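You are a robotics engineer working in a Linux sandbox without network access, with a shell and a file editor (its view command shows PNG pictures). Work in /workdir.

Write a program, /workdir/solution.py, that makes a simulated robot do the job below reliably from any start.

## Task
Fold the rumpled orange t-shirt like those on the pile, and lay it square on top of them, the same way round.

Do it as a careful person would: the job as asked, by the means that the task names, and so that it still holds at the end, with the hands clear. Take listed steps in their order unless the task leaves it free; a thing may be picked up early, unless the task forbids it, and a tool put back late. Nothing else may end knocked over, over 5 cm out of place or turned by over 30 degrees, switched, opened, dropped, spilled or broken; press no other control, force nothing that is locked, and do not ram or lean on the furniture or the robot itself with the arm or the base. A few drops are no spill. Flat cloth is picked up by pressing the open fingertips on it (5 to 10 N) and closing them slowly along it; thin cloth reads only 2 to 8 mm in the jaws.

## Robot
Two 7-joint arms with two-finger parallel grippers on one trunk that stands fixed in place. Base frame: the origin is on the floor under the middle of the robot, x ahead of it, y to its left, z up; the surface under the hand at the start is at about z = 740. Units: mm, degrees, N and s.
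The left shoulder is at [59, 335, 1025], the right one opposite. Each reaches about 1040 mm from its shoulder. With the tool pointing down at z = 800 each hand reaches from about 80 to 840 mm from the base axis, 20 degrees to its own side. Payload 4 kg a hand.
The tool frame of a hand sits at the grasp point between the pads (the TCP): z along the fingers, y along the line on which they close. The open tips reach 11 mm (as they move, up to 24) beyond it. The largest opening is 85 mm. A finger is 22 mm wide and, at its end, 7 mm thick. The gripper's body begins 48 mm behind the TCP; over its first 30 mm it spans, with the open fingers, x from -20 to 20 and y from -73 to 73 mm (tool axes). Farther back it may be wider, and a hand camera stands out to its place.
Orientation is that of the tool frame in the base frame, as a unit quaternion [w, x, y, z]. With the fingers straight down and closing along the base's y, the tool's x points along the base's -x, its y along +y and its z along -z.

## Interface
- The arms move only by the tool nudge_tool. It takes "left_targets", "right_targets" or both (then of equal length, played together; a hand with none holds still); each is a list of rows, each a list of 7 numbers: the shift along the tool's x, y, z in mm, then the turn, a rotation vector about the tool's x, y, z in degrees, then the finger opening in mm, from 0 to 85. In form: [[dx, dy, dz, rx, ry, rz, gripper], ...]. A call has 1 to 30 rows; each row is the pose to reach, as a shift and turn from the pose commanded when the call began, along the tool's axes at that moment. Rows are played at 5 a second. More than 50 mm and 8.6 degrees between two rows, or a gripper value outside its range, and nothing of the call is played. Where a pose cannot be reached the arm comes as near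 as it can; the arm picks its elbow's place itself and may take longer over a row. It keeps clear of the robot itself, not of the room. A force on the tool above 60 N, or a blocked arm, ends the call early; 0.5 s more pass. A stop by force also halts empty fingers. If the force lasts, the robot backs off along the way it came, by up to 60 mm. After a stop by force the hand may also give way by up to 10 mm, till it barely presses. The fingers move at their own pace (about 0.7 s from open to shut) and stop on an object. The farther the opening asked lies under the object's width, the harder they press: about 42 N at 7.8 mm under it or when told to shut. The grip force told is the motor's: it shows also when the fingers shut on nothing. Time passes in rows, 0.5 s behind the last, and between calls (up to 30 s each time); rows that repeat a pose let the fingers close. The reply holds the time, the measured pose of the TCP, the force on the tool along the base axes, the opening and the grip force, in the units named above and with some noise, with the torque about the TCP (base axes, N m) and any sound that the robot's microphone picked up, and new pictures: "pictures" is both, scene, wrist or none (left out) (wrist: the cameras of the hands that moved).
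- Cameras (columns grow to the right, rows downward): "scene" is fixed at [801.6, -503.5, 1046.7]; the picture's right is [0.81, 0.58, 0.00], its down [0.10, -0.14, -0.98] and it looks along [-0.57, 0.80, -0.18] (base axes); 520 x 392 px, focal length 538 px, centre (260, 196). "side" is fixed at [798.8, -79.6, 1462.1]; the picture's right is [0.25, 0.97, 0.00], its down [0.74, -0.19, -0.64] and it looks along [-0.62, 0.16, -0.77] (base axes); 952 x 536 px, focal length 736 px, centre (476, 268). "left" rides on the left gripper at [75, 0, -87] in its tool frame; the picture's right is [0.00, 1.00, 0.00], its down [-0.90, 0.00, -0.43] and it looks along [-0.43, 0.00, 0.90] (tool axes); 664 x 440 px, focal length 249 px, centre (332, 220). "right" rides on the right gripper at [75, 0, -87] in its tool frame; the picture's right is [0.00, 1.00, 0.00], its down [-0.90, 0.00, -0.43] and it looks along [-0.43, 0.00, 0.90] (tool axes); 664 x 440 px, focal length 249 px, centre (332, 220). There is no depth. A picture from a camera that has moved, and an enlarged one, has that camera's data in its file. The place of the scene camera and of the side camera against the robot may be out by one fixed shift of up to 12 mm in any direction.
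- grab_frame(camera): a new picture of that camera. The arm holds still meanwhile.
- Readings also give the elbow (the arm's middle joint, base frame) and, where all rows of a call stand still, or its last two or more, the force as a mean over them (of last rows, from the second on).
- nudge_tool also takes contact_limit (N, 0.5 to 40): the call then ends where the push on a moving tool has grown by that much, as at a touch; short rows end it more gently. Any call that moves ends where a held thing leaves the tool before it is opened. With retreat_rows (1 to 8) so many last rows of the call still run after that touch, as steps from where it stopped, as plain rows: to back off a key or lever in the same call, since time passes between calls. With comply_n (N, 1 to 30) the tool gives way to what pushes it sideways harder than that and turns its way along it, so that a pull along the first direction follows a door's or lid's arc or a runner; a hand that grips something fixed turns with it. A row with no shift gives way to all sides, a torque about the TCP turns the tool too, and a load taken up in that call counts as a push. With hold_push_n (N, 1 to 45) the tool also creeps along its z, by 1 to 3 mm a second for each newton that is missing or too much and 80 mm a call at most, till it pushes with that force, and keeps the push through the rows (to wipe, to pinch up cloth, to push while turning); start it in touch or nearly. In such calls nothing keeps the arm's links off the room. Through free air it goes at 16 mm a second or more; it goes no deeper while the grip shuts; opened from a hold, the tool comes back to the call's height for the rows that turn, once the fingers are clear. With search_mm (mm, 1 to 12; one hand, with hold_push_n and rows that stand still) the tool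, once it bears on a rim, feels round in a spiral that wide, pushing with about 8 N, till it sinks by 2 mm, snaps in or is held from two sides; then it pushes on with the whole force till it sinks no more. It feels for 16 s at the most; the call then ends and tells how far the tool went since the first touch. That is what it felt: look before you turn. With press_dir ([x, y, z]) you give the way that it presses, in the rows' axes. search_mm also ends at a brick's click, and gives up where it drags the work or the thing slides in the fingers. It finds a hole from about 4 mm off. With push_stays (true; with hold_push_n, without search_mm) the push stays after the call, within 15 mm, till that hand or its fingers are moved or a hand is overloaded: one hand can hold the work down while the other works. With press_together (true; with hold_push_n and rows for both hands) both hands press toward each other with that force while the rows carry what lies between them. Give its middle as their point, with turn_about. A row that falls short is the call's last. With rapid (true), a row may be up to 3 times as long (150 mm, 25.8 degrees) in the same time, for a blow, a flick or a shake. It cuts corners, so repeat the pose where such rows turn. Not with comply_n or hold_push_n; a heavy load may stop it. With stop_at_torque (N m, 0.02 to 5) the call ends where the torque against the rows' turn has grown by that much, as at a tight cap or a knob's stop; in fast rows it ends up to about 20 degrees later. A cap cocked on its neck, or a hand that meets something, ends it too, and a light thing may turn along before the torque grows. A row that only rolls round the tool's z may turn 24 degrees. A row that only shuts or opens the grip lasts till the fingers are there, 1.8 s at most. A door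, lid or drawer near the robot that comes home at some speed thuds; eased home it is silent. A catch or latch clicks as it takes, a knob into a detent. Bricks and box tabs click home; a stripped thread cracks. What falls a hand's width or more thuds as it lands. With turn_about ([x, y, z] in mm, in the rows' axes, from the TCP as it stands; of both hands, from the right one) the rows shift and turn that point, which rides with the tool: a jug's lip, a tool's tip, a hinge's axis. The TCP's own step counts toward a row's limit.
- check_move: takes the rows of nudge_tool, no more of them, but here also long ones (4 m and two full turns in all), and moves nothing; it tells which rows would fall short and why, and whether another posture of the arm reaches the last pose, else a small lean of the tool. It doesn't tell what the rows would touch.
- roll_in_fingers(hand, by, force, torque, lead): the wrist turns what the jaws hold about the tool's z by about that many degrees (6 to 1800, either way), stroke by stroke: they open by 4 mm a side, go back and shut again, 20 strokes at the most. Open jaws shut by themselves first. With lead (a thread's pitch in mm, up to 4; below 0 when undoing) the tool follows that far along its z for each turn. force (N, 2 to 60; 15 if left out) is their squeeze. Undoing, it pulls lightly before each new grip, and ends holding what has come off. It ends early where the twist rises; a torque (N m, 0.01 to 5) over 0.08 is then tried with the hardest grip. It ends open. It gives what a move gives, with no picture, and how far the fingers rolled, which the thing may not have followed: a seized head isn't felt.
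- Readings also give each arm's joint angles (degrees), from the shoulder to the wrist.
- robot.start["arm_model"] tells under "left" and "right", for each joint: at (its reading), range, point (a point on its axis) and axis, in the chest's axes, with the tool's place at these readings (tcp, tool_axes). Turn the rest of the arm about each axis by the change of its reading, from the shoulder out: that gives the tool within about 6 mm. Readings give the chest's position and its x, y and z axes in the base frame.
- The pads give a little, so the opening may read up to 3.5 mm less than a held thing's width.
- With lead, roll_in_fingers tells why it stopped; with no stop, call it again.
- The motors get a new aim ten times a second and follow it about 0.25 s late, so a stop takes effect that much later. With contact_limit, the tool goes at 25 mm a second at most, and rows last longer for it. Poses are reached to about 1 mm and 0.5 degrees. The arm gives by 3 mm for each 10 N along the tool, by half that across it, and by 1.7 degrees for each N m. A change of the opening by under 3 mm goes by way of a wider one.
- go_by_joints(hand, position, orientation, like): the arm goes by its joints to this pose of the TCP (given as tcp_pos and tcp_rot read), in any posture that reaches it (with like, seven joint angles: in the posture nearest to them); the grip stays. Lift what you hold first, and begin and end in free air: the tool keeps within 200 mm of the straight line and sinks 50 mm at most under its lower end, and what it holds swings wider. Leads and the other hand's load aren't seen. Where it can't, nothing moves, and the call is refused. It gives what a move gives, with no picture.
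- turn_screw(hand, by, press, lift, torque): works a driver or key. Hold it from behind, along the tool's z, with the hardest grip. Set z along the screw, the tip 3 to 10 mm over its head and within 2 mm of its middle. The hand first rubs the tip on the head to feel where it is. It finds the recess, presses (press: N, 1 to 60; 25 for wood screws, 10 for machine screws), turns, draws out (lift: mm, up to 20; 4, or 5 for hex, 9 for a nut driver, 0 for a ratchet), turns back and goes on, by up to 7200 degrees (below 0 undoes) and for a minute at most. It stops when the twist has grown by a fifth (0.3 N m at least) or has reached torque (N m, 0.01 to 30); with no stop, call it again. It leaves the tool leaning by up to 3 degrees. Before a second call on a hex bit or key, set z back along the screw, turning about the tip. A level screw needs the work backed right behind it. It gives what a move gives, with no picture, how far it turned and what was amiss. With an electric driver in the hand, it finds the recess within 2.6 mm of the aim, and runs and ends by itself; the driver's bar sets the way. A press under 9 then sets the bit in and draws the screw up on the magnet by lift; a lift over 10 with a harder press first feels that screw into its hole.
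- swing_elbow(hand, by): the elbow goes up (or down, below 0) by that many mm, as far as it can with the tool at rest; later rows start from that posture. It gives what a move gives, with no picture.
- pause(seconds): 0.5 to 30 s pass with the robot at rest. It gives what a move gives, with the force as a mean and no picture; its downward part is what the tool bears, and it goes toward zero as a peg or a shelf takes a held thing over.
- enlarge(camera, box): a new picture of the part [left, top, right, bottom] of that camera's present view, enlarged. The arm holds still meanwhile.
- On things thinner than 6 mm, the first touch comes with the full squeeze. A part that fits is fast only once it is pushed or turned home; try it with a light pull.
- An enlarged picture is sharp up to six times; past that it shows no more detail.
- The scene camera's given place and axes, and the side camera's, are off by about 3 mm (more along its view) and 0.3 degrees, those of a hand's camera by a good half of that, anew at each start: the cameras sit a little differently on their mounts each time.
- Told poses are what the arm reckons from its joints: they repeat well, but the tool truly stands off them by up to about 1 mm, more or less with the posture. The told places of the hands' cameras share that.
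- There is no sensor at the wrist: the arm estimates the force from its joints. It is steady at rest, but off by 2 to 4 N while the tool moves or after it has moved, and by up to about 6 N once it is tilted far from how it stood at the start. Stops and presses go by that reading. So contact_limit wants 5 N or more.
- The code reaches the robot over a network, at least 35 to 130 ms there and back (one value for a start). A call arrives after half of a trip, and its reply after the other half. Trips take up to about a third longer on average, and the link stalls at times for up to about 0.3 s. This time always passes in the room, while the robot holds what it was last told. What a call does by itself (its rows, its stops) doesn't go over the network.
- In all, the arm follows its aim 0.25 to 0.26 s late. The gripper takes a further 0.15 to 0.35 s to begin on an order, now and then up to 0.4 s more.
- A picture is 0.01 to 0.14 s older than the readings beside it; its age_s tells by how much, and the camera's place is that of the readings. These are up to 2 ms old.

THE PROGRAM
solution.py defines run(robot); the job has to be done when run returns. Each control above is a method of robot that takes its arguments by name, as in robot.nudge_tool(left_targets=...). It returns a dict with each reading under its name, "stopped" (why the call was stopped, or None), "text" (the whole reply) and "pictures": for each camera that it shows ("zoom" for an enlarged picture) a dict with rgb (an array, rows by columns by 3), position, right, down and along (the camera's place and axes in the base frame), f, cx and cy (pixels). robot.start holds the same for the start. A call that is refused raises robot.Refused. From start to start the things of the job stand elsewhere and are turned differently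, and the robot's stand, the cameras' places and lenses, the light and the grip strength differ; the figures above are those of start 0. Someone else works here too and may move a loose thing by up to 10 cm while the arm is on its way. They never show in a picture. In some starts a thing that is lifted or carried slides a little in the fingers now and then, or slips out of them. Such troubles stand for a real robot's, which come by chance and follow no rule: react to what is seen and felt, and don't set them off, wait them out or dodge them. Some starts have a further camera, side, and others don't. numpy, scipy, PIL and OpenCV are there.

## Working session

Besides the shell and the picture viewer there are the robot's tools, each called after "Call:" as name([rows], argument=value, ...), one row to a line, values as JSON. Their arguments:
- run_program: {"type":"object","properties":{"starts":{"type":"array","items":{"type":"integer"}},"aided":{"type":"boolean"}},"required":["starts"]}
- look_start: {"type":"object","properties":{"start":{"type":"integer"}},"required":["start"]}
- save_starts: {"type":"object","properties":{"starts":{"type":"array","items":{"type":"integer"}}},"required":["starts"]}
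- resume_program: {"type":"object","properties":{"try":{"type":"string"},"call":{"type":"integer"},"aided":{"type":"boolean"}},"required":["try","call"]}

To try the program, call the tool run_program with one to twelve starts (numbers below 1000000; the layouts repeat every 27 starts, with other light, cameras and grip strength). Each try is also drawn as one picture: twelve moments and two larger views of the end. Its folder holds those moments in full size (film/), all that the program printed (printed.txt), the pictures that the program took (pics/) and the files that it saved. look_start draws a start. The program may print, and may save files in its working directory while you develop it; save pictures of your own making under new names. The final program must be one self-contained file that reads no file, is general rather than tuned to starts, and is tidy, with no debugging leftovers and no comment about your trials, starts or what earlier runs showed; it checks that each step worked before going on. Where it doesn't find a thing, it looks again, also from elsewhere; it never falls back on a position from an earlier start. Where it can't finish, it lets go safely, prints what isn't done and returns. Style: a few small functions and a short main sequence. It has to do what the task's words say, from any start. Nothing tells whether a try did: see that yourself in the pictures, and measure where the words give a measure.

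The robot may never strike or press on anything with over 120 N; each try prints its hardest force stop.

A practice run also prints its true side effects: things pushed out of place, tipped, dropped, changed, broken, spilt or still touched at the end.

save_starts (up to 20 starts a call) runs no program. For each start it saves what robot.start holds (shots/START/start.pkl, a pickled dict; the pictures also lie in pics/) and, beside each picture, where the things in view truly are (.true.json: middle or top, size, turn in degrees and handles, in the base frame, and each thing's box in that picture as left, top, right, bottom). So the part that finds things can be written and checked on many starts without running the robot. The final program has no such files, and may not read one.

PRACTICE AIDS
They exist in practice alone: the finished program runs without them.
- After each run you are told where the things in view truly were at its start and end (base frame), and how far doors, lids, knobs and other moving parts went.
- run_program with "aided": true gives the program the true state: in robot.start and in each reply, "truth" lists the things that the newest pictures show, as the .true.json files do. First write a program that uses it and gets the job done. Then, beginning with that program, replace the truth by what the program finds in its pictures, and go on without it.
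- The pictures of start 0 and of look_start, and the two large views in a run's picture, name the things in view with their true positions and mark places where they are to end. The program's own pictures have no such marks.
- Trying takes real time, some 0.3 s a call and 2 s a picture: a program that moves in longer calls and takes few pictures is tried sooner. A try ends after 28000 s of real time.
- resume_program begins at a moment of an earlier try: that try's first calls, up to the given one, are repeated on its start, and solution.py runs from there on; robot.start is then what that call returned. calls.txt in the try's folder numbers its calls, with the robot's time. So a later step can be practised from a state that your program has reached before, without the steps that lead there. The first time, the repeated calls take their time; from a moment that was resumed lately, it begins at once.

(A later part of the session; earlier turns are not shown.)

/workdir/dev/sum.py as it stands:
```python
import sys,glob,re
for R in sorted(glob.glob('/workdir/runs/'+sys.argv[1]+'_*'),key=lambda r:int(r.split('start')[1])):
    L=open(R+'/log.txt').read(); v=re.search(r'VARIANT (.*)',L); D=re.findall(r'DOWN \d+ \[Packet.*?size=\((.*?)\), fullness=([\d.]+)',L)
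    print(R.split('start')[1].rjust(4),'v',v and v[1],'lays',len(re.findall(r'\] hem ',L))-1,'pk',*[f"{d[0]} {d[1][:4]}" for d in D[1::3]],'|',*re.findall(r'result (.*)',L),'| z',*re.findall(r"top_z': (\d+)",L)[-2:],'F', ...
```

```bash
cd /workdir && ls && cat build.sh && python3 dev/sum.py 028
```

```text
build.sh
dev
pics
runs
shots
solution.py
src
src_v17
start0
v
cd /workdir; cat src/[1-4]_*.py src/9_dev.py $1 > solution.py; python3 -c "import ast;ast.parse(open('solution.py').read())" && wc -l solution.py
  30 v 1 0 lays 12 pk [238.2, 214.5] 0.90 [229.7, 224.2] 0.82 | [10.6  3.4] [6.2 2.5] 0.905 1.115 | z 783 783 F 11.9
  33 v 1 1 lays 15 pk [233.3, 207.7] 0.92 [230.1, 204.6] 0.91 | [4.3 5.3] [5.1 1. ] 0.915 0.148 [6.3 0.7] [5.  0.1] 0.903 3.015 | z 775 814 F 8.3
  37 v 0 1 lays 15 pk [238.1, 218.3] 0.93 | | z 783 780 F 9.6
  39 v 0 1 lays 15 pk [238.3, 210.2] 0.90 | | z 788 763 F 7.8
  40 v 0 0 lays 9 pk [238.3, 226.1] 0.86 | | z 775 775 F 9.7
  44 v 0 0 lays 11 pk [240.1, 190.8] 0.92 | | z 777 777 F 8.5
  45 v 0 0 lays 8 pk | | z 772 776 F 8.8
  47 v 0 1 lays 12 pk [234.2, 209.6] 0.95 [233.5, 211.5] 0.90 | [5.1 5.2] [5.4 7.3] 0.909 1.217 | z 780 819 F 9.5
  50 v 1 1 lays 12 pk [239.8, 207.3] 0.83 [234.8, 226.1] 0.83 | [7.2 6.8] [13.7  3.9] 0.888 3.054 [9.9 8.5] [12.2 14.2] 0.892 3.678 | z 775 815 F 8.1
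  51 v 0 1 lays 16 pk [233.4, 209.5] 0.92 | | z 775 775 F 10.0
```

```bash
cd /workdir && cat src/1_arms.py src/2_see.py
```

```text
"""Spread out a rumpled t-shirt, fold it like those on the pile and lay it on top of them.

Lengths are in mm and angles in degrees. A hand's place is that of its shut fingertips; its
tilt is a vector in the table's plane that tells which way the fingers lean, and how far.
"""
from dataclasses import dataclass
from itertools import combinations

import cv2
import numpy as np
from scipy import ndimage
from scipy.spatial.transform import Rotation

HANDS = ("left", "right")
SIDE = {"left": 1, "right": -1}
TABLE = 740.0
TIP = 24.0                              # from the TCP to the shut fingertips
SHOULDER = {hand: np.array([59.0, 335.0 * SIDE[hand], 1025.0]) for hand in HANDS}
UPPER_ARM, FOREARM, HAND = 420.0, 314.0, 334.0
EASY_POSTURE = [0, 15, -25, 55, 10, 100, -30]
FIELDS = {"xy": slice(0, 2), "z": 2, "yaw": 3, "tilt": slice(4, 6), "grip": 6}

BODY_WIDTH, BODY_LENGTH = 334.0, 472.0  # of the flat shirt, without its sleeves
ATTEMPTS, LAYS = 4, 12

CELL = 2.0                              # size of a cell in the top view of the table
GRID = np.stack(np.mgrid[100:1000:CELL, -900:1000:CELL], -1)


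class Setback(Exception):
    """A step did not work."""


class Missed(Setback):
    """A step did not work, but left the shirt fit for another go at it."""


def unit(v):
    return np.asarray(v, float) / max(np.linalg.norm(v), 1e-9)


def distance(a, b):
    return np.linalg.norm(np.subtract(a, b), axis=-1)


def direction(angle):
    return np.array([np.cos(np.radians(angle)), np.sin(np.radians(angle))])


def heading(v):
    return np.degrees(np.arctan2(v[1], v[0]))


def wrapped(angle):
    return (angle + 180) % 360 - 180


@dataclass
class Frame:
    """Axes on the table: the first at `angle` from the base's x, the second to the left of it."""
    origin: np.ndarray
    angle: float

    @property
    def axes(self):
        return np.array([direction(self.angle), direction(self.angle + 90)])

    def at(self, ahead, left=0.0):
        return self.origin + np.array([ahead, left]) @ self.axes

    def local(self, points):
        return (points - self.origin) @ self.axes.T

    def turned(self, angle):
        return Frame(self.origin, self.angle + angle)


# ---------------------------------------------------------------- moving the arms

def nearer_hand(place):
    return "left" if place[1] > 0 else "right"


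def leaning(tilt):
    return Rotation.from_rotvec([tilt[1], -tilt[0], 0], degrees=True)


def orientation(pose):
    """At yaw 0 the fingers close along y and the hand's camera is on the far side."""
    return leaning(pose[4:6]) * Rotation.from_euler("xz", [180, pose[3]], degrees=True)


def strain(tip, tilt):
    """1 if the arm is too short for a tip (from its shoulder) at this tilt, -1 if cramped, else 0."""
    lean = np.radians(np.linalg.norm(tilt))
    fingers = np.append(unit(tilt) * np.sin(lean), -np.cos(lean))
    wrist = tip - HAND * fingers
    span, out = np.linalg.norm(wrist), unit(wrist[:2])
    if not 275 < span < 708 + 16 * np.sin(lean):
        return 1 if span > 275 else -1
    forearm = np.arcsin(wrist[2] / span) - np.arccos((span ** 2 + FOREARM ** 2 - UPPER_ARM ** 2) / (2 * span * FOREARM))
    bend = np.degrees(forearm - np.arctan2(fingers[:2] @ out, -fingers[2])) + 90
    sideways = np.degrees(abs(fingers[:2] @ [-out[1], out[0]]))
    return 1 if np.hypot(bend, sideways / 2) > 105 else -1 if bend + sideways < 18 else 0


def within_reach(hand, pose, along=None):
    """The pose, leant (along a given line, if that helps) as little as the arm needs to reach it."""
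    tip, tilt = pose[:3] - SHOULDER[hand], pose[4:6].copy()
    tip *= min(1, 1052 / np.linalg.norm(tip))
    pointing = unit(tip[:2]) * np.degrees(np.arccos(-unit(tip)[2]))
    easier = unit(pointing - tilt)
    if along is not None and abs(easier @ along) > 0.7 and np.linalg.norm(tip[:2]) < 860:
        easier = along * np.sign(easier @ along)
    for _ in range(int(2 * distance(pointing, tilt))):
        if not (way := strain(tip, tilt)):
            break
        tilt += 0.5 * way * easier
    return np.array([*(SHOULDER[hand] + tip), pose[3], *tilt, pose[6]])


def in_steps(starts, ends, step, turn):
    """Poses for each hand from its start to its end, at most `step` and `turn` apart."""
    count = int(max(distance(starts[h][:3], ends[h][:3]) for h in ends) / step) + 1
    while True:
        poses = {h: [within_reach(h, p) for p in np.linspace(starts[h], ends[h], count + 1)[1:]] for h in ends}
        widest = max(np.degrees((orientation(a).inv() * orientation(b)).magnitude())
                     for h in ends for a, b in zip([starts[h]] + poses[h], poses[h]))
        if widest <= turn or count > 60:
            return poses
        count = int(count * widest / turn) + 1


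class Arms:
    """Both arms. A pose is the array x, y, z, yaw, tilt (two numbers), grip."""

    def __init__(self, robot):
        self.robot = robot
        self.reading = robot.start
        self.grip = {h: min(85.0, robot.start[h + "_gripper_width"]) for h in HANDS}
        self.yaw = {h: 0.0 for h in HANDS}

    def call(self, tool, **arguments):
        try:
            self.reading = getattr(self.robot, tool)(**arguments)
        except self.robot.Refused as refusal:
            raise Setback(f"a move was refused: {refusal}")
        dev_call(self, tool, arguments)  #dev
        if self.reading["stopped"] and "contact_limit" not in arguments:
            raise Setback(f"a move was stopped: {self.reading['stopped']}")

    def tool(self, hand):
        turn = Rotation.from_quat(np.roll(self.reading[hand + "_tcp_rot"], -1))
        return np.array(self.reading[hand + "_tcp_pos"], float), turn

    def pose(self, hand):
        tcp, turn = self.tool(hand)
        fingers = turn.apply([0, 0, 1])
        tilt = unit(fingers[:2]) * np.degrees(np.arccos(min(1.0, -fingers[2])))
        yaw = heading((leaning(tilt).inv() * turn).apply([1, 0, 0]))
        yaw = self.yaw[hand] + wrapped(yaw - self.yaw[hand])
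        return np.array([*(tcp + TIP * fingers), yaw, *tilt, self.grip[hand]])

    def place(self, hand):
        return self.pose(hand)[:2]

    def holding(self, least=1.2):
        return [h for h in HANDS if self.grip[h] == 0 and self.reading[h + "_gripper_width"] > least]

    def rows(self, hand, poses):
        tcp, turn = self.tool(hand)
        return [[*turn.inv().apply(p[:3] - orientation(p).apply([0, 0, TIP]) - tcp).tolist(),
                 *(turn.inv() * orientation(p)).as_rotvec(degrees=True).tolist(), float(p[6])] for p in poses]

    def move(self, ways, step=44, **options):
        """Move the hands together through waypoints, each a dict of the FIELDS that change."""
        now = {h: self.pose(h) for h in ways}
        path = {h: [] for h in ways}
        for index in range(max(map(len, ways.values()))):
            goal = {h: now[h].copy() for h in ways}
            for hand, way in ways.items():
                for field, value in way[min(index, len(way) - 1)].items():
                    goal[hand][FIELDS[field]] = value
                goal[hand] = within_reach(hand, goal[hand])
            for hand, poses in in_steps(now, goal, step, 22 if options.get("rapid") else 8).items():
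                path[hand] += poses
            now = goal
        for first in range(0, max(map(len, path.values())), 30):
            part = {h: path[h][first:first + 30] for h in ways}
            for hand in ways:
                self.yaw[hand], self.grip[hand] = part[hand][-1][[3, 6]]
            self.call("nudge_tool", **{h + "_targets": self.rows(h, part[h]) for h in ways}, **options)
            if self.reading["stopped"]:
                return
            if "hold_push_n" not in options and any(distance(part[h][-1][:3], self.pose(h)[:3]) > 20 for h in ways):
                raise Setback("an arm fell short of its aim")

    def rise_to(self, goals):
        """Take empty hands up clear of everything, and then to their waypoints."""
        self.move({h: [dict(z=max(TABLE + 220, self.pose(h)[2])), goals[h]] for h in goals}, step=80, rapid=True)

    def unwind(self, hand, pose):
        """Go to a pose in free air by the joints, into an easy posture."""
        pose = within_reach(hand, pose)
        turn, self.yaw[hand] = orientation(pose), pose[3]
        self.call("go_by_joints", hand=hand, position=(pose[:3] - turn.apply([0, 0, TIP])).tolist(),
                  orientation=np.roll(turn.as_quat(), 1).tolist(), like=EASY_POSTURE)

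    def is_wound_up(self, hand):
        return np.abs(np.subtract(self.reading[hand + "_joint angles"], EASY_POSTURE))[:5].max() > 60

    def picture(self, hand):
        return self.robot.grab_frame(camera=hand)["pictures"][hand]


# ---------------------------------------------------------------- seeing

def colours_at(picture, places, z):
    """What a hand camera shows of a grid of places at height z; NaN where they are hidden."""
    rays = np.dstack([places, np.full(places.shape[:2], z)]) - picture["position"]
    depth = np.maximum(rays @ picture["along"], 1.0)
    right, down = rays @ picture["right"] / depth, rays @ picture["down"] / depth
    column, row = (np.float32(picture[c] + picture["f"] * v - 0.5) for c, v in (("cx", right), ("cy", down)))
    smooth = cv2.GaussianBlur(np.float32(picture["rgb"]) + 1, (0, 0), 0.7)
    colours = cv2.remap(smooth, column, row, cv2.INTER_LINEAR, borderValue=[np.nan] * 3)
    behind_fingers = (down > 0.09) & (abs(right) > 0.3) & (abs(right) < 0.36 + 1.6 * down)
    colours[behind_fingers | (down > 0.52)] = np.nan
    return colours


def redness(view):
    return (view[..., 0] - view[..., 1]) / view.sum(-1)


def top_view(picture, z):
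    """The GRID at height z, in colours relative to the table's."""
    view = colours_at(picture, GRID, z)
    below = view[(abs(GRID - [600, picture["position"][1]]) < [250, 600]).all(-1) & np.isfinite(view[..., 0])]
    return view / np.median(below[redness(below) <= np.percentile(redness(below), 60)], 0)


def disc(radius):
    return cv2.getStructuringElement(cv2.MORPH_ELLIPSE, (2 * int(radius / CELL) + 1,) * 2)


def morph(mask, operation, radius):
    return cv2.morphologyEx(np.uint8(mask), operation, disc(radius)) > 0


def cloth_and_print(pictures, z):
    """Masks of the orange cloth that all pictures agree on, and of the white print on it."""
    views = np.array([top_view(picture, z) for picture in pictures])
    seen = np.array([ndimage.binary_fill_holes(morph(redness(view) > 0.14, cv2.MORPH_CLOSE, 8)) for view in views])
    cloth = morph(seen.any(0) & (seen | np.isnan(views[..., 0])).all(0), cv2.MORPH_OPEN, 6)
    return cloth, (views[..., 2] > 0.9).any(0) & morph(cloth, cv2.MORPH_ERODE, 8)


def area(mask):
    return mask.sum() * CELL ** 2


def outline(mask):
    contour = max(cv2.findContours(np.uint8(mask), cv2.RETR_EXTERNAL, cv2.CHAIN_APPROX_NONE)[0], key=len)
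    return GRID[contour[:, 0, 1], contour[:, 0, 0]]


@dataclass
class Packet(Frame):
    """A folded shirt. The origin is its middle and the first axis points to its collar."""
    size: np.ndarray
    fullness: float                     # the share of its bounding box that it fills
    jut: float                          # how far anything sticks out of its rectangle

    def covers(self, points, margin):
        return (abs(self.local(points)) < self.size / 2 + margin).all(-1)

    def is_like(self, pile, slack):
        """Whether it is square and of the pile's size. A fresh fold is puffier and measures a bit more."""
        return abs(self.size - 6 - pile.size).max() < 16 + slack and self.fullness > 0.82 and self.jut < 11 + slack


def extents(mask, frame, stations):
    """How far the mask reaches along the frame's first axis, at stations on its second."""
    ahead, left = frame.local(GRID[mask]).T
    return np.array([ahead[abs(left - station) < 3].max(initial=-50) for station in stations])


def fit_packet(mask, printed):
    """The rectangle that fits the mask. The chest print lies at the end away from the collar."""
    middle, box, angle = cv2.minAreaRect(np.float32(outline(mask)))
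    collar = middle - GRID[mask & printed].mean(0) if (mask & printed).any() else [1, 0]
    frame = Frame(np.array(middle), wrapped(angle + 90 * np.round((heading(collar) - angle) / 90)))
    stations = np.linspace(-0.35, 0.35, 25) * min(box)
    for _ in range(2):
        sides = np.array([extents(mask, frame.turned(turn), stations) for turn in (0, 180, 90, -90)])
        frame = frame.turned(-np.degrees(np.polyfit(stations, sides.mean(0), 1)[0]))
    top, bottom, left, right = np.percentile(sides, 75, axis=1)
    frame.origin, size = frame.at((top - bottom) / 2, (left - right) / 2), np.array([top + bottom, left + right])
    return Packet(frame.origin, frame.angle, size, area(mask) / np.prod(np.add(box, CELL)),
                  (abs(frame.local(outline(mask))) - size / 2).max())


def find_packets(cloth, printed):
    """A rectangle fitted to each lump of cloth; lumps that barely touch are told apart."""
    cores, count = ndimage.label(ndimage.distance_transform_edt(cloth) * CELL > 50)
    gap, nearest = ndimage.distance_transform_edt(cores == 0, return_indices=True)
    lumps = cores[tuple(nearest)] * (cloth & (gap * CELL < 80))
    return [fit_packet(lumps == k, printed) for k in range(1, count + 1)]


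def top_of(packet, pictures):
    """The height at which both hand cameras agree best on the packet's pattern."""
    places = packet.origin + np.stack(np.mgrid[-90:90:CELL, -80:80:CELL], -1) @ packet.axes

    def agreement(z):
        a, b = (colours_at(picture, places, z)[..., 2] for picture in pictures)
        seen = np.isfinite(a + b)
        return np.corrcoef(a[seen], b[seen])[0, 1] if seen.mean() > 0.2 else -1
    return max(np.arange(TABLE + 10, TABLE + 130, 2), key=agreement)


def near_edge(views, cloth):
    """The x of the table's near edge: the last long step in brightness before the cloth."""
    grey = np.log(np.hstack([view.sum(-1)[:, abs(GRID[0, :, 1]) < 300] for view in views]))
    steps = abs(np.ma.median(np.ma.masked_invalid(grey[6:] - grey[:-6]), axis=1)).filled(0)
    xs, first_cloth = GRID[3:-3, 0, 0], GRID[cloth][:, 0].min()
    found = xs[(steps > 0.08) & (xs < first_cloth - 15)]
    return found.max() if len(found) else first_cloth - 15


def free_lane(views, edge, cloth, pile):
    """Right and left bound of the widest stretch of table with nothing but the shirt on it."""
    contrast = np.fmax.reduce([abs(view - np.roll(view, 4, axis)).max(-1) for view in views for axis in (0, 1)])
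    taken = ((contrast > 0.25) & ~morph(cloth, cv2.MORPH_DILATE, 60)) | pile.covers(GRID, 5)
    xs, ys = GRID[:, 0, 0], GRID[0, :, 1]
    free = (taken[(xs > edge + 25) & (xs < edge + 550)].sum(0) < 4) & (abs(ys) < 650)
    lanes, _ = ndimage.label(free)
    return ys[lanes == 1 + np.argmax(np.bincount(lanes)[1:])][[0, -1]]


def find_corners(shirt):
    """Places just inside the corners of the outline."""
    kernel = np.float32(disc(44)) / disc(44).sum()
    rim = outline(shirt)
    cells = tuple(np.int32((rim - GRID[0, 0]) / CELL).T)
    sharpness = ndimage.gaussian_filter1d(0.5 - cv2.filter2D(np.float32(shirt), -1, kernel)[cells], 3, mode="wrap")
    peaks = (sharpness == ndimage.maximum_filter1d(sharpness, 31, mode="wrap")) & (sharpness > 0.03)
    return np.array([inside(shirt, corner, 18) for corner in rim[peaks]])


def inside(shirt, corner, depth):
    points = GRID[shirt]
    return corner + depth * unit(points[distance(points, corner) < 40].mean(0) - corner)


def find_hem(shirt):
    """The end of the outline most like a hem: how well it fits, and its frame, facing the collar."""
    points, depth = GRID[::2, ::2][shirt[::2, ::2]], 170

    def fit(angle):
        frame = Frame(np.zeros(2), angle)
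        ahead, left = frame.local(points).T
        start = np.percentile(ahead, 1) - 3
        left = left[ahead < start + depth]
        common = (abs(left - left.mean()) < BODY_WIDTH / 2).sum()
        both = len(left) + BODY_WIDTH * depth / (2 * CELL) ** 2 - common
        return common / both, Frame(frame.at(start, left.mean()), angle)
    return max(map(fit, range(-180, 180, 2)), key=lambda found: found[0])


def farthest(points, toward):
    return points[np.argmax(points @ toward)]


def flat_frame(shirt, hem):
    """Frame from the neck toward the hem if the body lies flat and whole, else None."""
    rim = hem.local(outline(shirt))
    neck = [farthest(rim[abs(rim[:, 1] - 60 * side) < 60], [1, 0]) for side in (1, -1)]
    origin = hem.at(*np.mean(neck, 0))
    frame = Frame(origin, heading(hem.at(85) - origin))
    ahead, left = np.moveaxis(frame.local(GRID), -1, 0)
    shoulders = np.interp(abs(left), [0, 35, 55, 145, 262], [26, 20, 0, 47, 88])
    body = (ahead > shoulders + 14) & (ahead < BODY_LENGTH - 30) & (abs(left) < 145)
    bounds = (ahead > shoulders - 25) & (ahead < BODY_LENGTH + 20) & (abs(left) < np.where(ahead < 240, 290, 185))
    missing, stray = area(body & ~shirt), area(shirt & ~bounds)
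    note("flat?", missing, stray, neck, frame)  #dev
    whole = missing < 600 and stray < 600 and abs(distance(*neck) - 110) < 35
    return frame if whole and abs(distance(origin, hem.origin) - BODY_LENGTH) < 22 else None
```

```bash
cd /workdir && cat src/3_bench.py src/4_job.py
```

```text
# ---------------------------------------------------------------- the workplace

class Bench:
    """What is known of the table: the pile, the free place to work on, and the shirt as last seen."""

    def __init__(self, arms):
        self.arms = arms
        self.middle = np.array([540.0, 50.0])
        self.pile = self.pile_top = self.shirt = self.printed = None
        self.carried_to_pile = False
        self.misses = 0

    def viewpoint(self, hand, y):
        return np.array([self.middle[0] - 70, y + 160 * SIDE[hand], TABLE + 490, 0, 14, 0, 85])

    def aside(self, hand):
        """The waypoint at which an idle hand is out of the other's way."""
        y = SIDE[hand] * max(380, 540 + SIDE[hand] * self.middle[1])
        return dict(xy=(450, y), z=TABLE + 440, yaw=0, tilt=(0, 0))

    def pictures(self, y):
        """Raise both hands over the line y and take a picture with each."""
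        poses = {h: self.viewpoint(h, y) for h in HANDS}
        self.arms.rise_to({h: {field: poses[h][part] for field, part in FIELDS.items()} for h in HANDS})
        for hand in filter(self.arms.is_wound_up, HANDS):
            self.arms.unwind(hand, poses[hand])
        return [self.arms.picture(hand) for hand in HANDS]

    def survey(self):
        """Find the pile and choose where to spread the shirt."""
        for hand in HANDS:
            self.arms.unwind(hand, self.viewpoint(hand, 50 + 60 * SIDE[hand]))
        for y in (120, 300, -200):
            pictures = self.pictures(y)
            cloth, printed = cloth_and_print(pictures, TABLE + 25)
            folded = [p for p in find_packets(cloth, printed) if p.fullness > 0.85 and p.size.min() > 150]
            note("survey", find_packets(cloth, printed))  #dev
            if folded:
                break
        else:
            raise Setback("no pile of folded shirts was found")
        self.pile = max(folded, key=lambda packet: packet.fullness)
        self.pile_top = top_of(self.pile, pictures)
        pictures = self.pictures(0)
        views = [top_view(picture, TABLE) for picture in pictures]
        cloth = morph(cloth_and_print(pictures, TABLE)[0], cv2.MORPH_OPEN, 20)
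        edge = near_edge(views, cloth)
        right, left = free_lane(views, edge, cloth, self.pile)
        spare = max(0.0, (left - right) / 2 - 330)
        self.middle = np.array([max(edge + 20, 280) + BODY_LENGTH / 2,
                                np.clip(0, (left + right) / 2 - spare, (left + right) / 2 + spare)])
        note("bench", edge, right, left, self.middle, self.pile, self.pile_top)  #dev

    def look(self, height=6):
        """Find the loose shirt and its print, and follow the pile if that has been moved."""
        for y in (self.middle[1], self.pile.origin[1] - 100, self.middle[1] - 150):
            pictures = self.pictures(y)
            for packet in find_packets(*cloth_and_print(pictures, TABLE + 25)):
                same_size = distance(packet.size, self.pile.size) < 20
                if same_size and packet.fullness > 0.85 and distance(packet.origin, self.pile.origin) < 130:
                    self.pile.origin, self.pile.angle = packet.origin, packet.angle
            cloth, printed = cloth_and_print(pictures, TABLE + height)
            lumps, _ = ndimage.label(morph(cloth & ~self.pile.covers(GRID, 15), cv2.MORPH_OPEN, 6))
            self.shirt = lumps == 1 + np.argmax(np.bincount(lumps.ravel(), minlength=2)[1:])
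            self.printed = printed & self.shirt
            if area(self.shirt) > 20000:
                dev_look(self, pictures, self.shirt, self.printed, height)  #dev
                return
        raise Setback("the shirt was not found")

    def look_down_on(self, place, z):
        """Measure the folded shirt near a place from straight above, with its rim at height z."""
        hand = nearer_hand(place)
        above = dict(xy=place - (80, 0), z=TABLE + 400, yaw=0, tilt=(10, 0), grip=85)
        self.arms.rise_to({h: above if h == hand else self.aside(h) for h in HANDS})
        picture = self.arms.picture(hand)
        found = [p for p in find_packets(*cloth_and_print([picture], z)) if distance(p.origin, place) < 130]
        dev_down(picture, self.pile, place, found, z)  #dev
        if not found:
            raise Setback("a folded shirt is no longer where it was")
        return found[0]


# ---------------------------------------------------------------- handling cloth

def pinch(bench, places, yaws, follow=(0, 0)):
    """Press the open fingertips on the cloth and shut them; a hand without a place stands aside.

    After each miss the fingers take a wider bite.
    """
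    arms, opening = bench.arms, 36 + 10 * min(bench.misses, 3)
    above, touching = {h: bench.aside(h) for h in HANDS}, {}
    for hand, place in places.items():
        floor = bench.pile_top + 10 if bench.pile.covers(place, 30) else TABLE
        tilt = within_reach(hand, np.array([*place, floor, 0, 0, 0, 0]), along=direction(yaws[hand]))[4:6]
        above[hand], touching[hand] = (dict(xy=place - np.radians(tilt) * up, z=floor + up + np.linalg.norm(tilt) / 6,
                                            yaw=yaws[hand], tilt=tilt, grip=opening) for up in (100, 8))
    arms.move({h: [above[h]] for h in HANDS}, step=70, rapid=True)
    arms.move({h: [touching[h]] for h in places})
    arms.move({h: [{}] * 3 + [dict(xy=arms.place(h) + np.multiply(follow, (opening - g) / 2), grip=g) for g in (18, 0)]
               for h in places}, hold_push_n=7)
    bench.misses = bench.misses + 1 if len(arms.holding()) < len(places) else 0
    if bench.misses:
        raise Missed("the fingers shut on nothing")


def let_go(arms, away=(0, 0)):
    """Open the shut hands and draw them off, up and by `away`. Returns the places where they let go."""
    places = {h: arms.place(h) for h in HANDS if arms.grip[h] == 0}
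    if places:
        arms.move({h: [dict(grip=32)] for h in places})
        arms.move({h: [dict(xy=places[h] + away, z=arms.pose(h)[2] + up) for up in (35, 78)] for h in places})
    return list(places.values())


def abreast(frame, width, stations):
    """Waypoints for the hands side by side, through (ahead, height) stations of a frame."""
    return {h: [dict(xy=frame.at(ahead, SIDE[h] * width / 2), z=TABLE + up, yaw=frame.angle, tilt=(0, 0))
                for ahead, up in stations] for h in HANDS}


def stretch(arms, most):
    """Draw the hands apart till the cloth between them is taut; returns how far apart they are."""
    left, right = (arms.place(h) for h in HANDS)
    arms.move({h: [dict(xy=(left + right + SIDE[h] * most * unit(left - right)) / 2)] for h in HANDS},
              step=10, contact_limit=5)
    if len(arms.holding()) < 2:
        raise Setback("the shirt slipped from a hand")
    return distance(*(arms.place(h) for h in HANDS))


def lift_and_lay(bench, left, right, angle, travel):
    """Hang the shirt from two places, stretch it and trail it onto the table.

    The hands turn till they are abreast at `angle`, and lay it going ahead (travel 1) or back (-1).
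    Returns the places where they let go.
    """
    arms = bench.arms
    start, width = wrapped(heading(left - right) - 90), distance(left, right)
    dev_mark(left, right)  #dev
    pinch(bench, dict(left=left, right=right), dict(left=start, right=start))
    ways = {h: [] for h in HANDS}
    for share, up in ((0, 80), (0.3, 200), (0.55, 300), (0.8, 400), (1, 490)):
        frame = Frame((left + right) / 2 * (1 - share) + bench.middle * share, start + (angle - start) * share)
        for hand, way in abreast(frame, min(width - 25, 450), [(0, up)]).items():
            ways[hand] += way
    arms.move(ways)
    width = stretch(arms, 560) - 6
    note("width", width)  #dev
    stations = [(-285, 470), (-220, 390), (100, 70), (210, 60 if angle else 25)]
    arms.move(abreast(frame, min(width, 500), [(travel * ahead, up) for ahead, up in stations]))
    return let_go(arms)


def trail(bench, hand, side):
    """Hang the shirt from one hand and trail it aslant over the table, toward the left (1) or right (-1)."""
    line = Frame(bench.middle, 90 - 47 * SIDE[nearer_hand(bench.middle)])
    bench.arms.move({hand: [dict(z=max(TABLE + 200, bench.arms.pose(hand)[2]))] + [
        dict(xy=line.at(side * ahead), z=TABLE + up, yaw=0, tilt=(0, 0))
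        for ahead, up in ((0, 610), (-260, 615), (-255, 570), (170, 125), (265, 30))]})
    return let_go(bench.arms)


def put_down(bench):
    """After a setback: lay whatever is still held on the free table, let go and lift the hands.

    Returns the places where they let go.
    """
    arms, places = bench.arms, []
    for carry in (True, True, False):
        hands = [h for h in arms.holding() if carry and arms.pose(h)[2] > TABLE + 35]
        try:
            if len(hands) == 2:
                width = distance(*(arms.place(h) for h in HANDS)) - 10
                arms.move(abreast(Frame(bench.middle, 0), width, [(0, 300), (-100, 30)]))
            elif hands:
                idle, = set(HANDS) - set(hands)
                arms.move({idle: [dict(grip=32, z=max(arms.pose(idle)[2], TABLE + 200)), bench.aside(idle)]})
                places = trail(bench, hands[0], SIDE[hands[0]])
            places += let_go(arms)
            arms.rise_to({h: {} for h in HANDS})
            break
        except Setback as setback:
            print("While putting the shirt down:", setback)
    return places


# ---------------------------------------------------------------- the steps of the job

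def hang_by_a_tip(bench, held):
    """Hang the shirt from the corner that sticks out farthest, and lay it out long."""
    hand, middle, corners = nearer_hand(bench.middle), GRID[bench.shirt].mean(0), find_corners(bench.shirt)
    sticking_out = np.min([distance(corners, place) for place in held or [middle]], axis=0)
    place = corners[np.argmax(sticking_out * (distance(corners, SHOULDER[hand][:2]) < 880))]
    dev_mark(place)  #dev
    pinch(bench, {hand: place}, {hand: heading(place - middle) % 180 - 90})
    return trail(bench, hand, np.sign(place[1] - middle[1]))


def lay_by_corners(bench, held):
    """Lay the shirt by the corner that hung lowest and the held one that is farthest from it.

    From a sleeve, the hem's other side hangs lowest; from these two, the other sleeve.
    """
    corners = find_corners(bench.shirt)
    down = unit(GRID[bench.shirt].mean(0) - held[0]) if len(held) == 1 else [1, 0]
    lowest = farthest(corners, down)
    partner = max(held, key=lambda place: distance(place, lowest))
    right, left = sorted([lowest, corners[np.argmin(distance(corners, partner))]], key=lambda place: place[1])
    if distance(left, right) < 200:
        return hang_by_a_tip(bench, held)
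    return lift_and_lay(bench, left, right, angle=0, travel=-1)


def lay_by_sleeves(bench, hem):
    """Lay an open shirt by its sleeves, so that its hem falls straight."""
    rim = outline(bench.shirt)
    rim = rim[abs(hem.local(rim)[:, 0] - hem.local(rim)[:, 0].max() + 90) < 20]
    sleeves = [inside(bench.shirt, farthest(rim, side * hem.axes[1]), 16) for side in (1, -1)]
    right, left = sorted(sleeves, key=lambda place: place[1])
    return lift_and_lay(bench, left, right, angle=0, travel=-1)


def lay_by_hem(bench, hem, face_up):
    """Lay the shirt face down, collar first, by its hem; a half turn is made in two goes."""
    rim = outline(bench.shirt)
    rim = rim[hem.local(rim)[:, 0] < 100]
    corners = [inside(bench.shirt, farthest(rim, direction(hem.angle + turn)), 19) for turn in (-135, 135)]
    left, right = corners[::-1] if face_up else corners
    if abs(wrapped(heading(left - right) - 90)) < 108:
        return lift_and_lay(bench, left, right, angle=0, travel=1)
    return lift_and_lay(bench, right, left, angle=-90 * np.sign(bench.middle[1] or 1), travel=1)


def spread_out(bench):
    """Lift and lay the shirt till it lies flat, face down, its collar toward the robot."""
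    held, done = [], []
    for _ in range(LAYS):
        bench.look()
        fit, hem = find_hem(bench.shirt)
        is_open = fit > 0.87 and area(bench.shirt) > 0.86 * BODY_WIDTH * BODY_LENGTH
        face_up = area(bench.printed) > 500 if is_open else abs(hem.angle) < 90
        in_place = is_open and not face_up and abs(hem.angle) > 165
        note("hem", fit, hem, "area", area(bench.shirt), "print", area(bench.printed), is_open, face_up)  #dev
        if in_place and fit > 0.965 and (frame := flat_frame(bench.shirt, hem)):
            return frame
        try:
            if in_place and done[-1:] == ["hem"]:
                step, held = "sleeves", lay_by_sleeves(bench, hem)
            elif is_open or (fit > 0.87 and done[-1:] != ["hem"]):
                step, held = "hem", lay_by_hem(bench, hem, face_up)
            elif "tip" in done[-2:] and done[-1] != "hem":
                step, held = "corners", lay_by_corners(bench, held)
            else:
                step, held = "tip", hang_by_a_tip(bench, held)
            done.append(step)
        except Setback as setback:
            print("While spreading the shirt:", setback)
            was_lifted = any(bench.arms.pose(h)[2] > TABLE + 35 for h in bench.arms.holding())
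            held = put_down(bench)
            held, done = (held, ["tip"]) if was_lifted and len(held) == 1 else ([], [])
    raise Setback("the shirt would not lie flat")


def fold_over(arms, shifts, rise, landing, lean):
    """Swing each holding hand in an arc over a crease, to a place that is its shift away, and let go."""
    ways, toward = {}, unit(sum(shifts.values()))
    for hand, shift in shifts.items():
        start = arms.pose(hand)
        ways[hand] = [dict(xy=start[:2] + shift * (1 - np.cos(np.pi * t)) / 2,
                           z=TABLE + 6 + (landing - 6) * t + rise * np.linalg.norm(shift) / 2 * np.sin(np.pi * t),
                           tilt=start[4:6] - toward * lean * t) for t in np.linspace(0, 1, 9)[1:]]
    arms.move(ways, step=30)
    let_go(arms, away=28 * toward)


def fold_side(bench, frame, side, ahead, slant):
    """Fold the left (1) or right (-1) side onto the back, at one place along the shirt."""
    half, outward = bench.pile.size[1] / 2 - 6, frame.turned(90 * side)
    inward = -direction(outward.angle + side * slant)

    def edge():
        return extents(bench.shirt, outward, [-side * ahead])[0]
    if edge() > half + 22:
        place = frame.at(ahead, side * (edge() - 10))
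        hand = nearer_hand(place)
        dev_mark(place)  #dev
        pinch(bench, {hand: place}, {hand: frame.angle}, follow=inward)
        flap = outward.local(bench.arms.place(hand))[0] - half
        fold_over(bench.arms, {hand: 2 * flap * inward}, rise=0.85, landing=22, lean=30)
        bench.look()
        note("edges", side, half, extents(bench.shirt, outward, -side * np.arange(50, 460, 50)).round())  #dev
    if edge() > half + 22:
        raise Missed("a side did not stay folded")


def fold_in_half(bench, frame):
    """Take the shoulders by their creases and roll them over onto the hem, low, so the sleeves stay in."""
    points, places, length = frame.local(GRID[bench.shirt]), {}, extents(bench.shirt, frame, (-70, 70)).mean()
    for hand, side in SIDE.items():
        edges = extents(bench.shirt, frame.turned(90 * side), -side * np.arange(55, 440, 10))
        if np.ptp(edges) > 32 or abs(length - BODY_LENGTH) > 25:
            raise Setback("the sides are not folded straight")
        lane = side * (edges[0] - 12)
        places[hand] = frame.at(points[abs(points[:, 1] - lane) < 4, 0].min() + 17, lane)
    dev_mark(*places.values())  #dev
    pinch(bench, places, {h: frame.angle + 90 * SIDE[h] for h in HANDS})
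    shifts = {h: np.array([length - 18 - 2 * frame.local(bench.arms.place(h))[0], 5 * SIDE[h]]) @ frame.axes
              for h in HANDS}
    fold_over(bench.arms, shifts, rise=0.62, landing=28, lean=15)
    bench.look(height=15)
    smooth(bench, fit_packet(bench.shirt, bench.printed), TABLE)


def by_the_sides(packet, stations):
    """Waypoints at both sides of a packet, from (ahead, half spacing, z, lean, grip).

    The fingers close from above and below. They point inward, and as much ahead as the reach asks.
    """
    ways = {}
    for hand, side in SIDE.items():
        corner = np.append(packet.at(90, 70 * side), TABLE + 20) - SHOULDER[hand]
        yaws = packet.angle + side * np.arange(15, 50, 2)
        yaw = next((yaw for yaw in yaws if strain(1.02 * corner, 44 * direction(yaw - 90 * side)) < 1), yaws[-5])
        ways[hand] = [dict(xy=packet.at(ahead, half * side), z=z, yaw=yaw, tilt=lean * direction(yaw - 90 * side),
                           grip=grip) for ahead, half, z, lean, grip in stations]
    return ways


def lay_on_pile(bench, slack):
    """Slide a finger under each side of the packet by its open end, hang it and trail it onto the pile."""
    arms, top = bench.arms, bench.pile_top
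    pile = bench.pile = bench.look_down_on(bench.pile.origin, top - 5)
    packet = bench.look_down_on(GRID[bench.shirt].mean(0), TABLE + 12)
    note("print", area(bench.printed), packet.local(GRID[bench.printed].mean(0)))  #dev
    if not packet.is_like(pile, slack) or area(bench.printed) < 500 or dev_reject(0):
        raise Setback("the folded shirt is not like those on the pile")
    hold, half = packet.size / 2 - (32, 8)
    arms.move(by_the_sides(packet, [(hold, half + 50, TABLE + 250, 30, 60), (hold, half, TABLE + 110, 44, 60),
                                    (hold, half, TABLE + 27, 44, 60)]))
    arms.move(by_the_sides(packet, [(hold, half - inward, TABLE + 18, 44, 60) for inward in (0, 0, 42)]), step=8)
    arms.move(by_the_sides(packet, [(hold - 4, half - 32, TABLE + 16, 44, grip) for grip in (30, 0)]))
    if len(arms.holding(least=4)) < 2:
        draw_out(arms, packet, hold, half - 28, TABLE)
        raise Missed("the folded shirt was not caught")
    half -= 28
    arms.move(by_the_sides(packet, [(hold + ahead, half, z, 48, 0) for ahead, z in (
        (-10, TABLE + 70), (-70, TABLE + 180), (-150, top + 240))]), step=30)
    bench.carried_to_pile = True
    arms.move(by_the_sides(pile, [(hold - 215, half, top + up, 48, 0) for up in (240, 215)]), step=30)
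    arms.move(by_the_sides(pile, [(hold + ahead, half, top + up, 48, 0)
                                  for ahead, up in ((-170, 160), (-60, 60), (-2, 28))]), step=20)
    draw_out(arms, pile, hold, half, top)


def draw_out(arms, packet, hold, half, floor):
    """Let go of a packet's sides and slide the lower fingers out from under it."""
    arms.move({h: [dict(grip=30)] for h in HANDS})
    arms.move(by_the_sides(packet, [(hold - 20, half + 55, floor + 40, 48, 30),
                                    (hold - 40, half + 70, floor + 130, 44, 30)]), step=20)


def smooth(bench, packet, floor):
    """Feel how high a folded shirt is, stroke its collar out flat and pat down its side folds."""
    arms, hand, (end, edge) = bench.arms, nearer_hand(packet.origin), packet.size / 2
    spots = [(ahead - end, side * (edge - 24)) for side in (1, -1) for ahead in (32, 104, 176)]
    above = dict(xy=packet.at(*spots[0]), z=floor + 130, yaw=packet.angle + 90 * SIDE[hand], tilt=(0, 0), grip=36)
    arms.rise_to({h: above if h == hand else bench.aside(h) for h in HANDS})
    arms.move({hand: [dict(z=floor + 40)]})
    arms.move({hand: [dict(z=max(floor - 15, TABLE))]}, step=4, contact_limit=5)
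    level = arms.pose(hand)[2] + 5
    note("level", level)  #dev
    strokes = [(end + ahead, lane, up) for lane in (35, -35) for ahead, up in ((-100, 55), (-90, 12), (-10, 12), (5, 55))]
    pats = [(*spot, up) for spot in spots[1:] for up in (48, 0, 0, 48)]
    arms.move({hand: [dict(xy=packet.at(ahead, left), z=level + up)
                      for ahead, left, up in [(*spots[0], 48)] + strokes + pats]}, step=49)


def check_pile(bench):
    stacked = bench.look_down_on(bench.pile.origin, bench.pile_top + 15)
    overhang = abs(bench.pile.local(stacked.origin)) + (stacked.size - bench.pile.size) / 2
    note("result", overhang, stacked.size - bench.pile.size, stacked.fullness, stacked.angle - bench.pile.angle)  #dev
    dev_final(bench)  #dev
    askew = abs(wrapped(stacked.angle - bench.pile.angle))
    if overhang.max() > 20 or askew > 7 or not stacked.is_like(bench.pile, slack=2) or dev_reject(1):
        raise Setback("the shirt does not lie square on the pile")


def take_off_pile(bench):
    """Put the shirt back on the table, if it was left on the pile."""
    try:
        bench.look()
    except Setback:
        hand = nearer_hand(bench.pile.origin)
        pinch(bench, {hand: bench.pile.at(40)}, {hand: 0})
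        trail(bench, hand, SIDE[hand])
    bench.carried_to_pile = False


def fold_and_stack(bench, slack):
    if bench.carried_to_pile:
        take_off_pile(bench)
    frame = spread_out(bench)
    for side in (-1, 1):
        insist(fold_side, bench, frame, side, ahead=BODY_LENGTH - 45, slant=5)
        insist(fold_side, bench, frame, side, ahead=115, slant=-6)
    insist(fold_in_half, bench, frame)
    insist(lay_on_pile, bench, slack)
    smooth(bench, bench.pile, bench.pile_top)
    check_pile(bench)


def insist(step, bench, *arguments, **named):
    """Do a step; where it misses, look again and have another go."""
    for _ in range(3):
        try:
            return step(bench, *arguments, **named)
        except Missed as miss:
            print("Trying again:", miss)
            let_go(bench.arms)
            bench.look()
    raise Setback("the same step missed three times")


def run(robot):
    bench = Bench(Arms(robot))
    for attempt in range(ATTEMPTS):
        try:
            if bench.shirt is None:
                bench.survey()
            return fold_and_stack(bench, slack=3 * attempt)
        except Setback as setback:
            print("Setback:", setback)
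            put_down(bench)
    print("Not done: the shirt does not lie neatly folded on the pile.")
```

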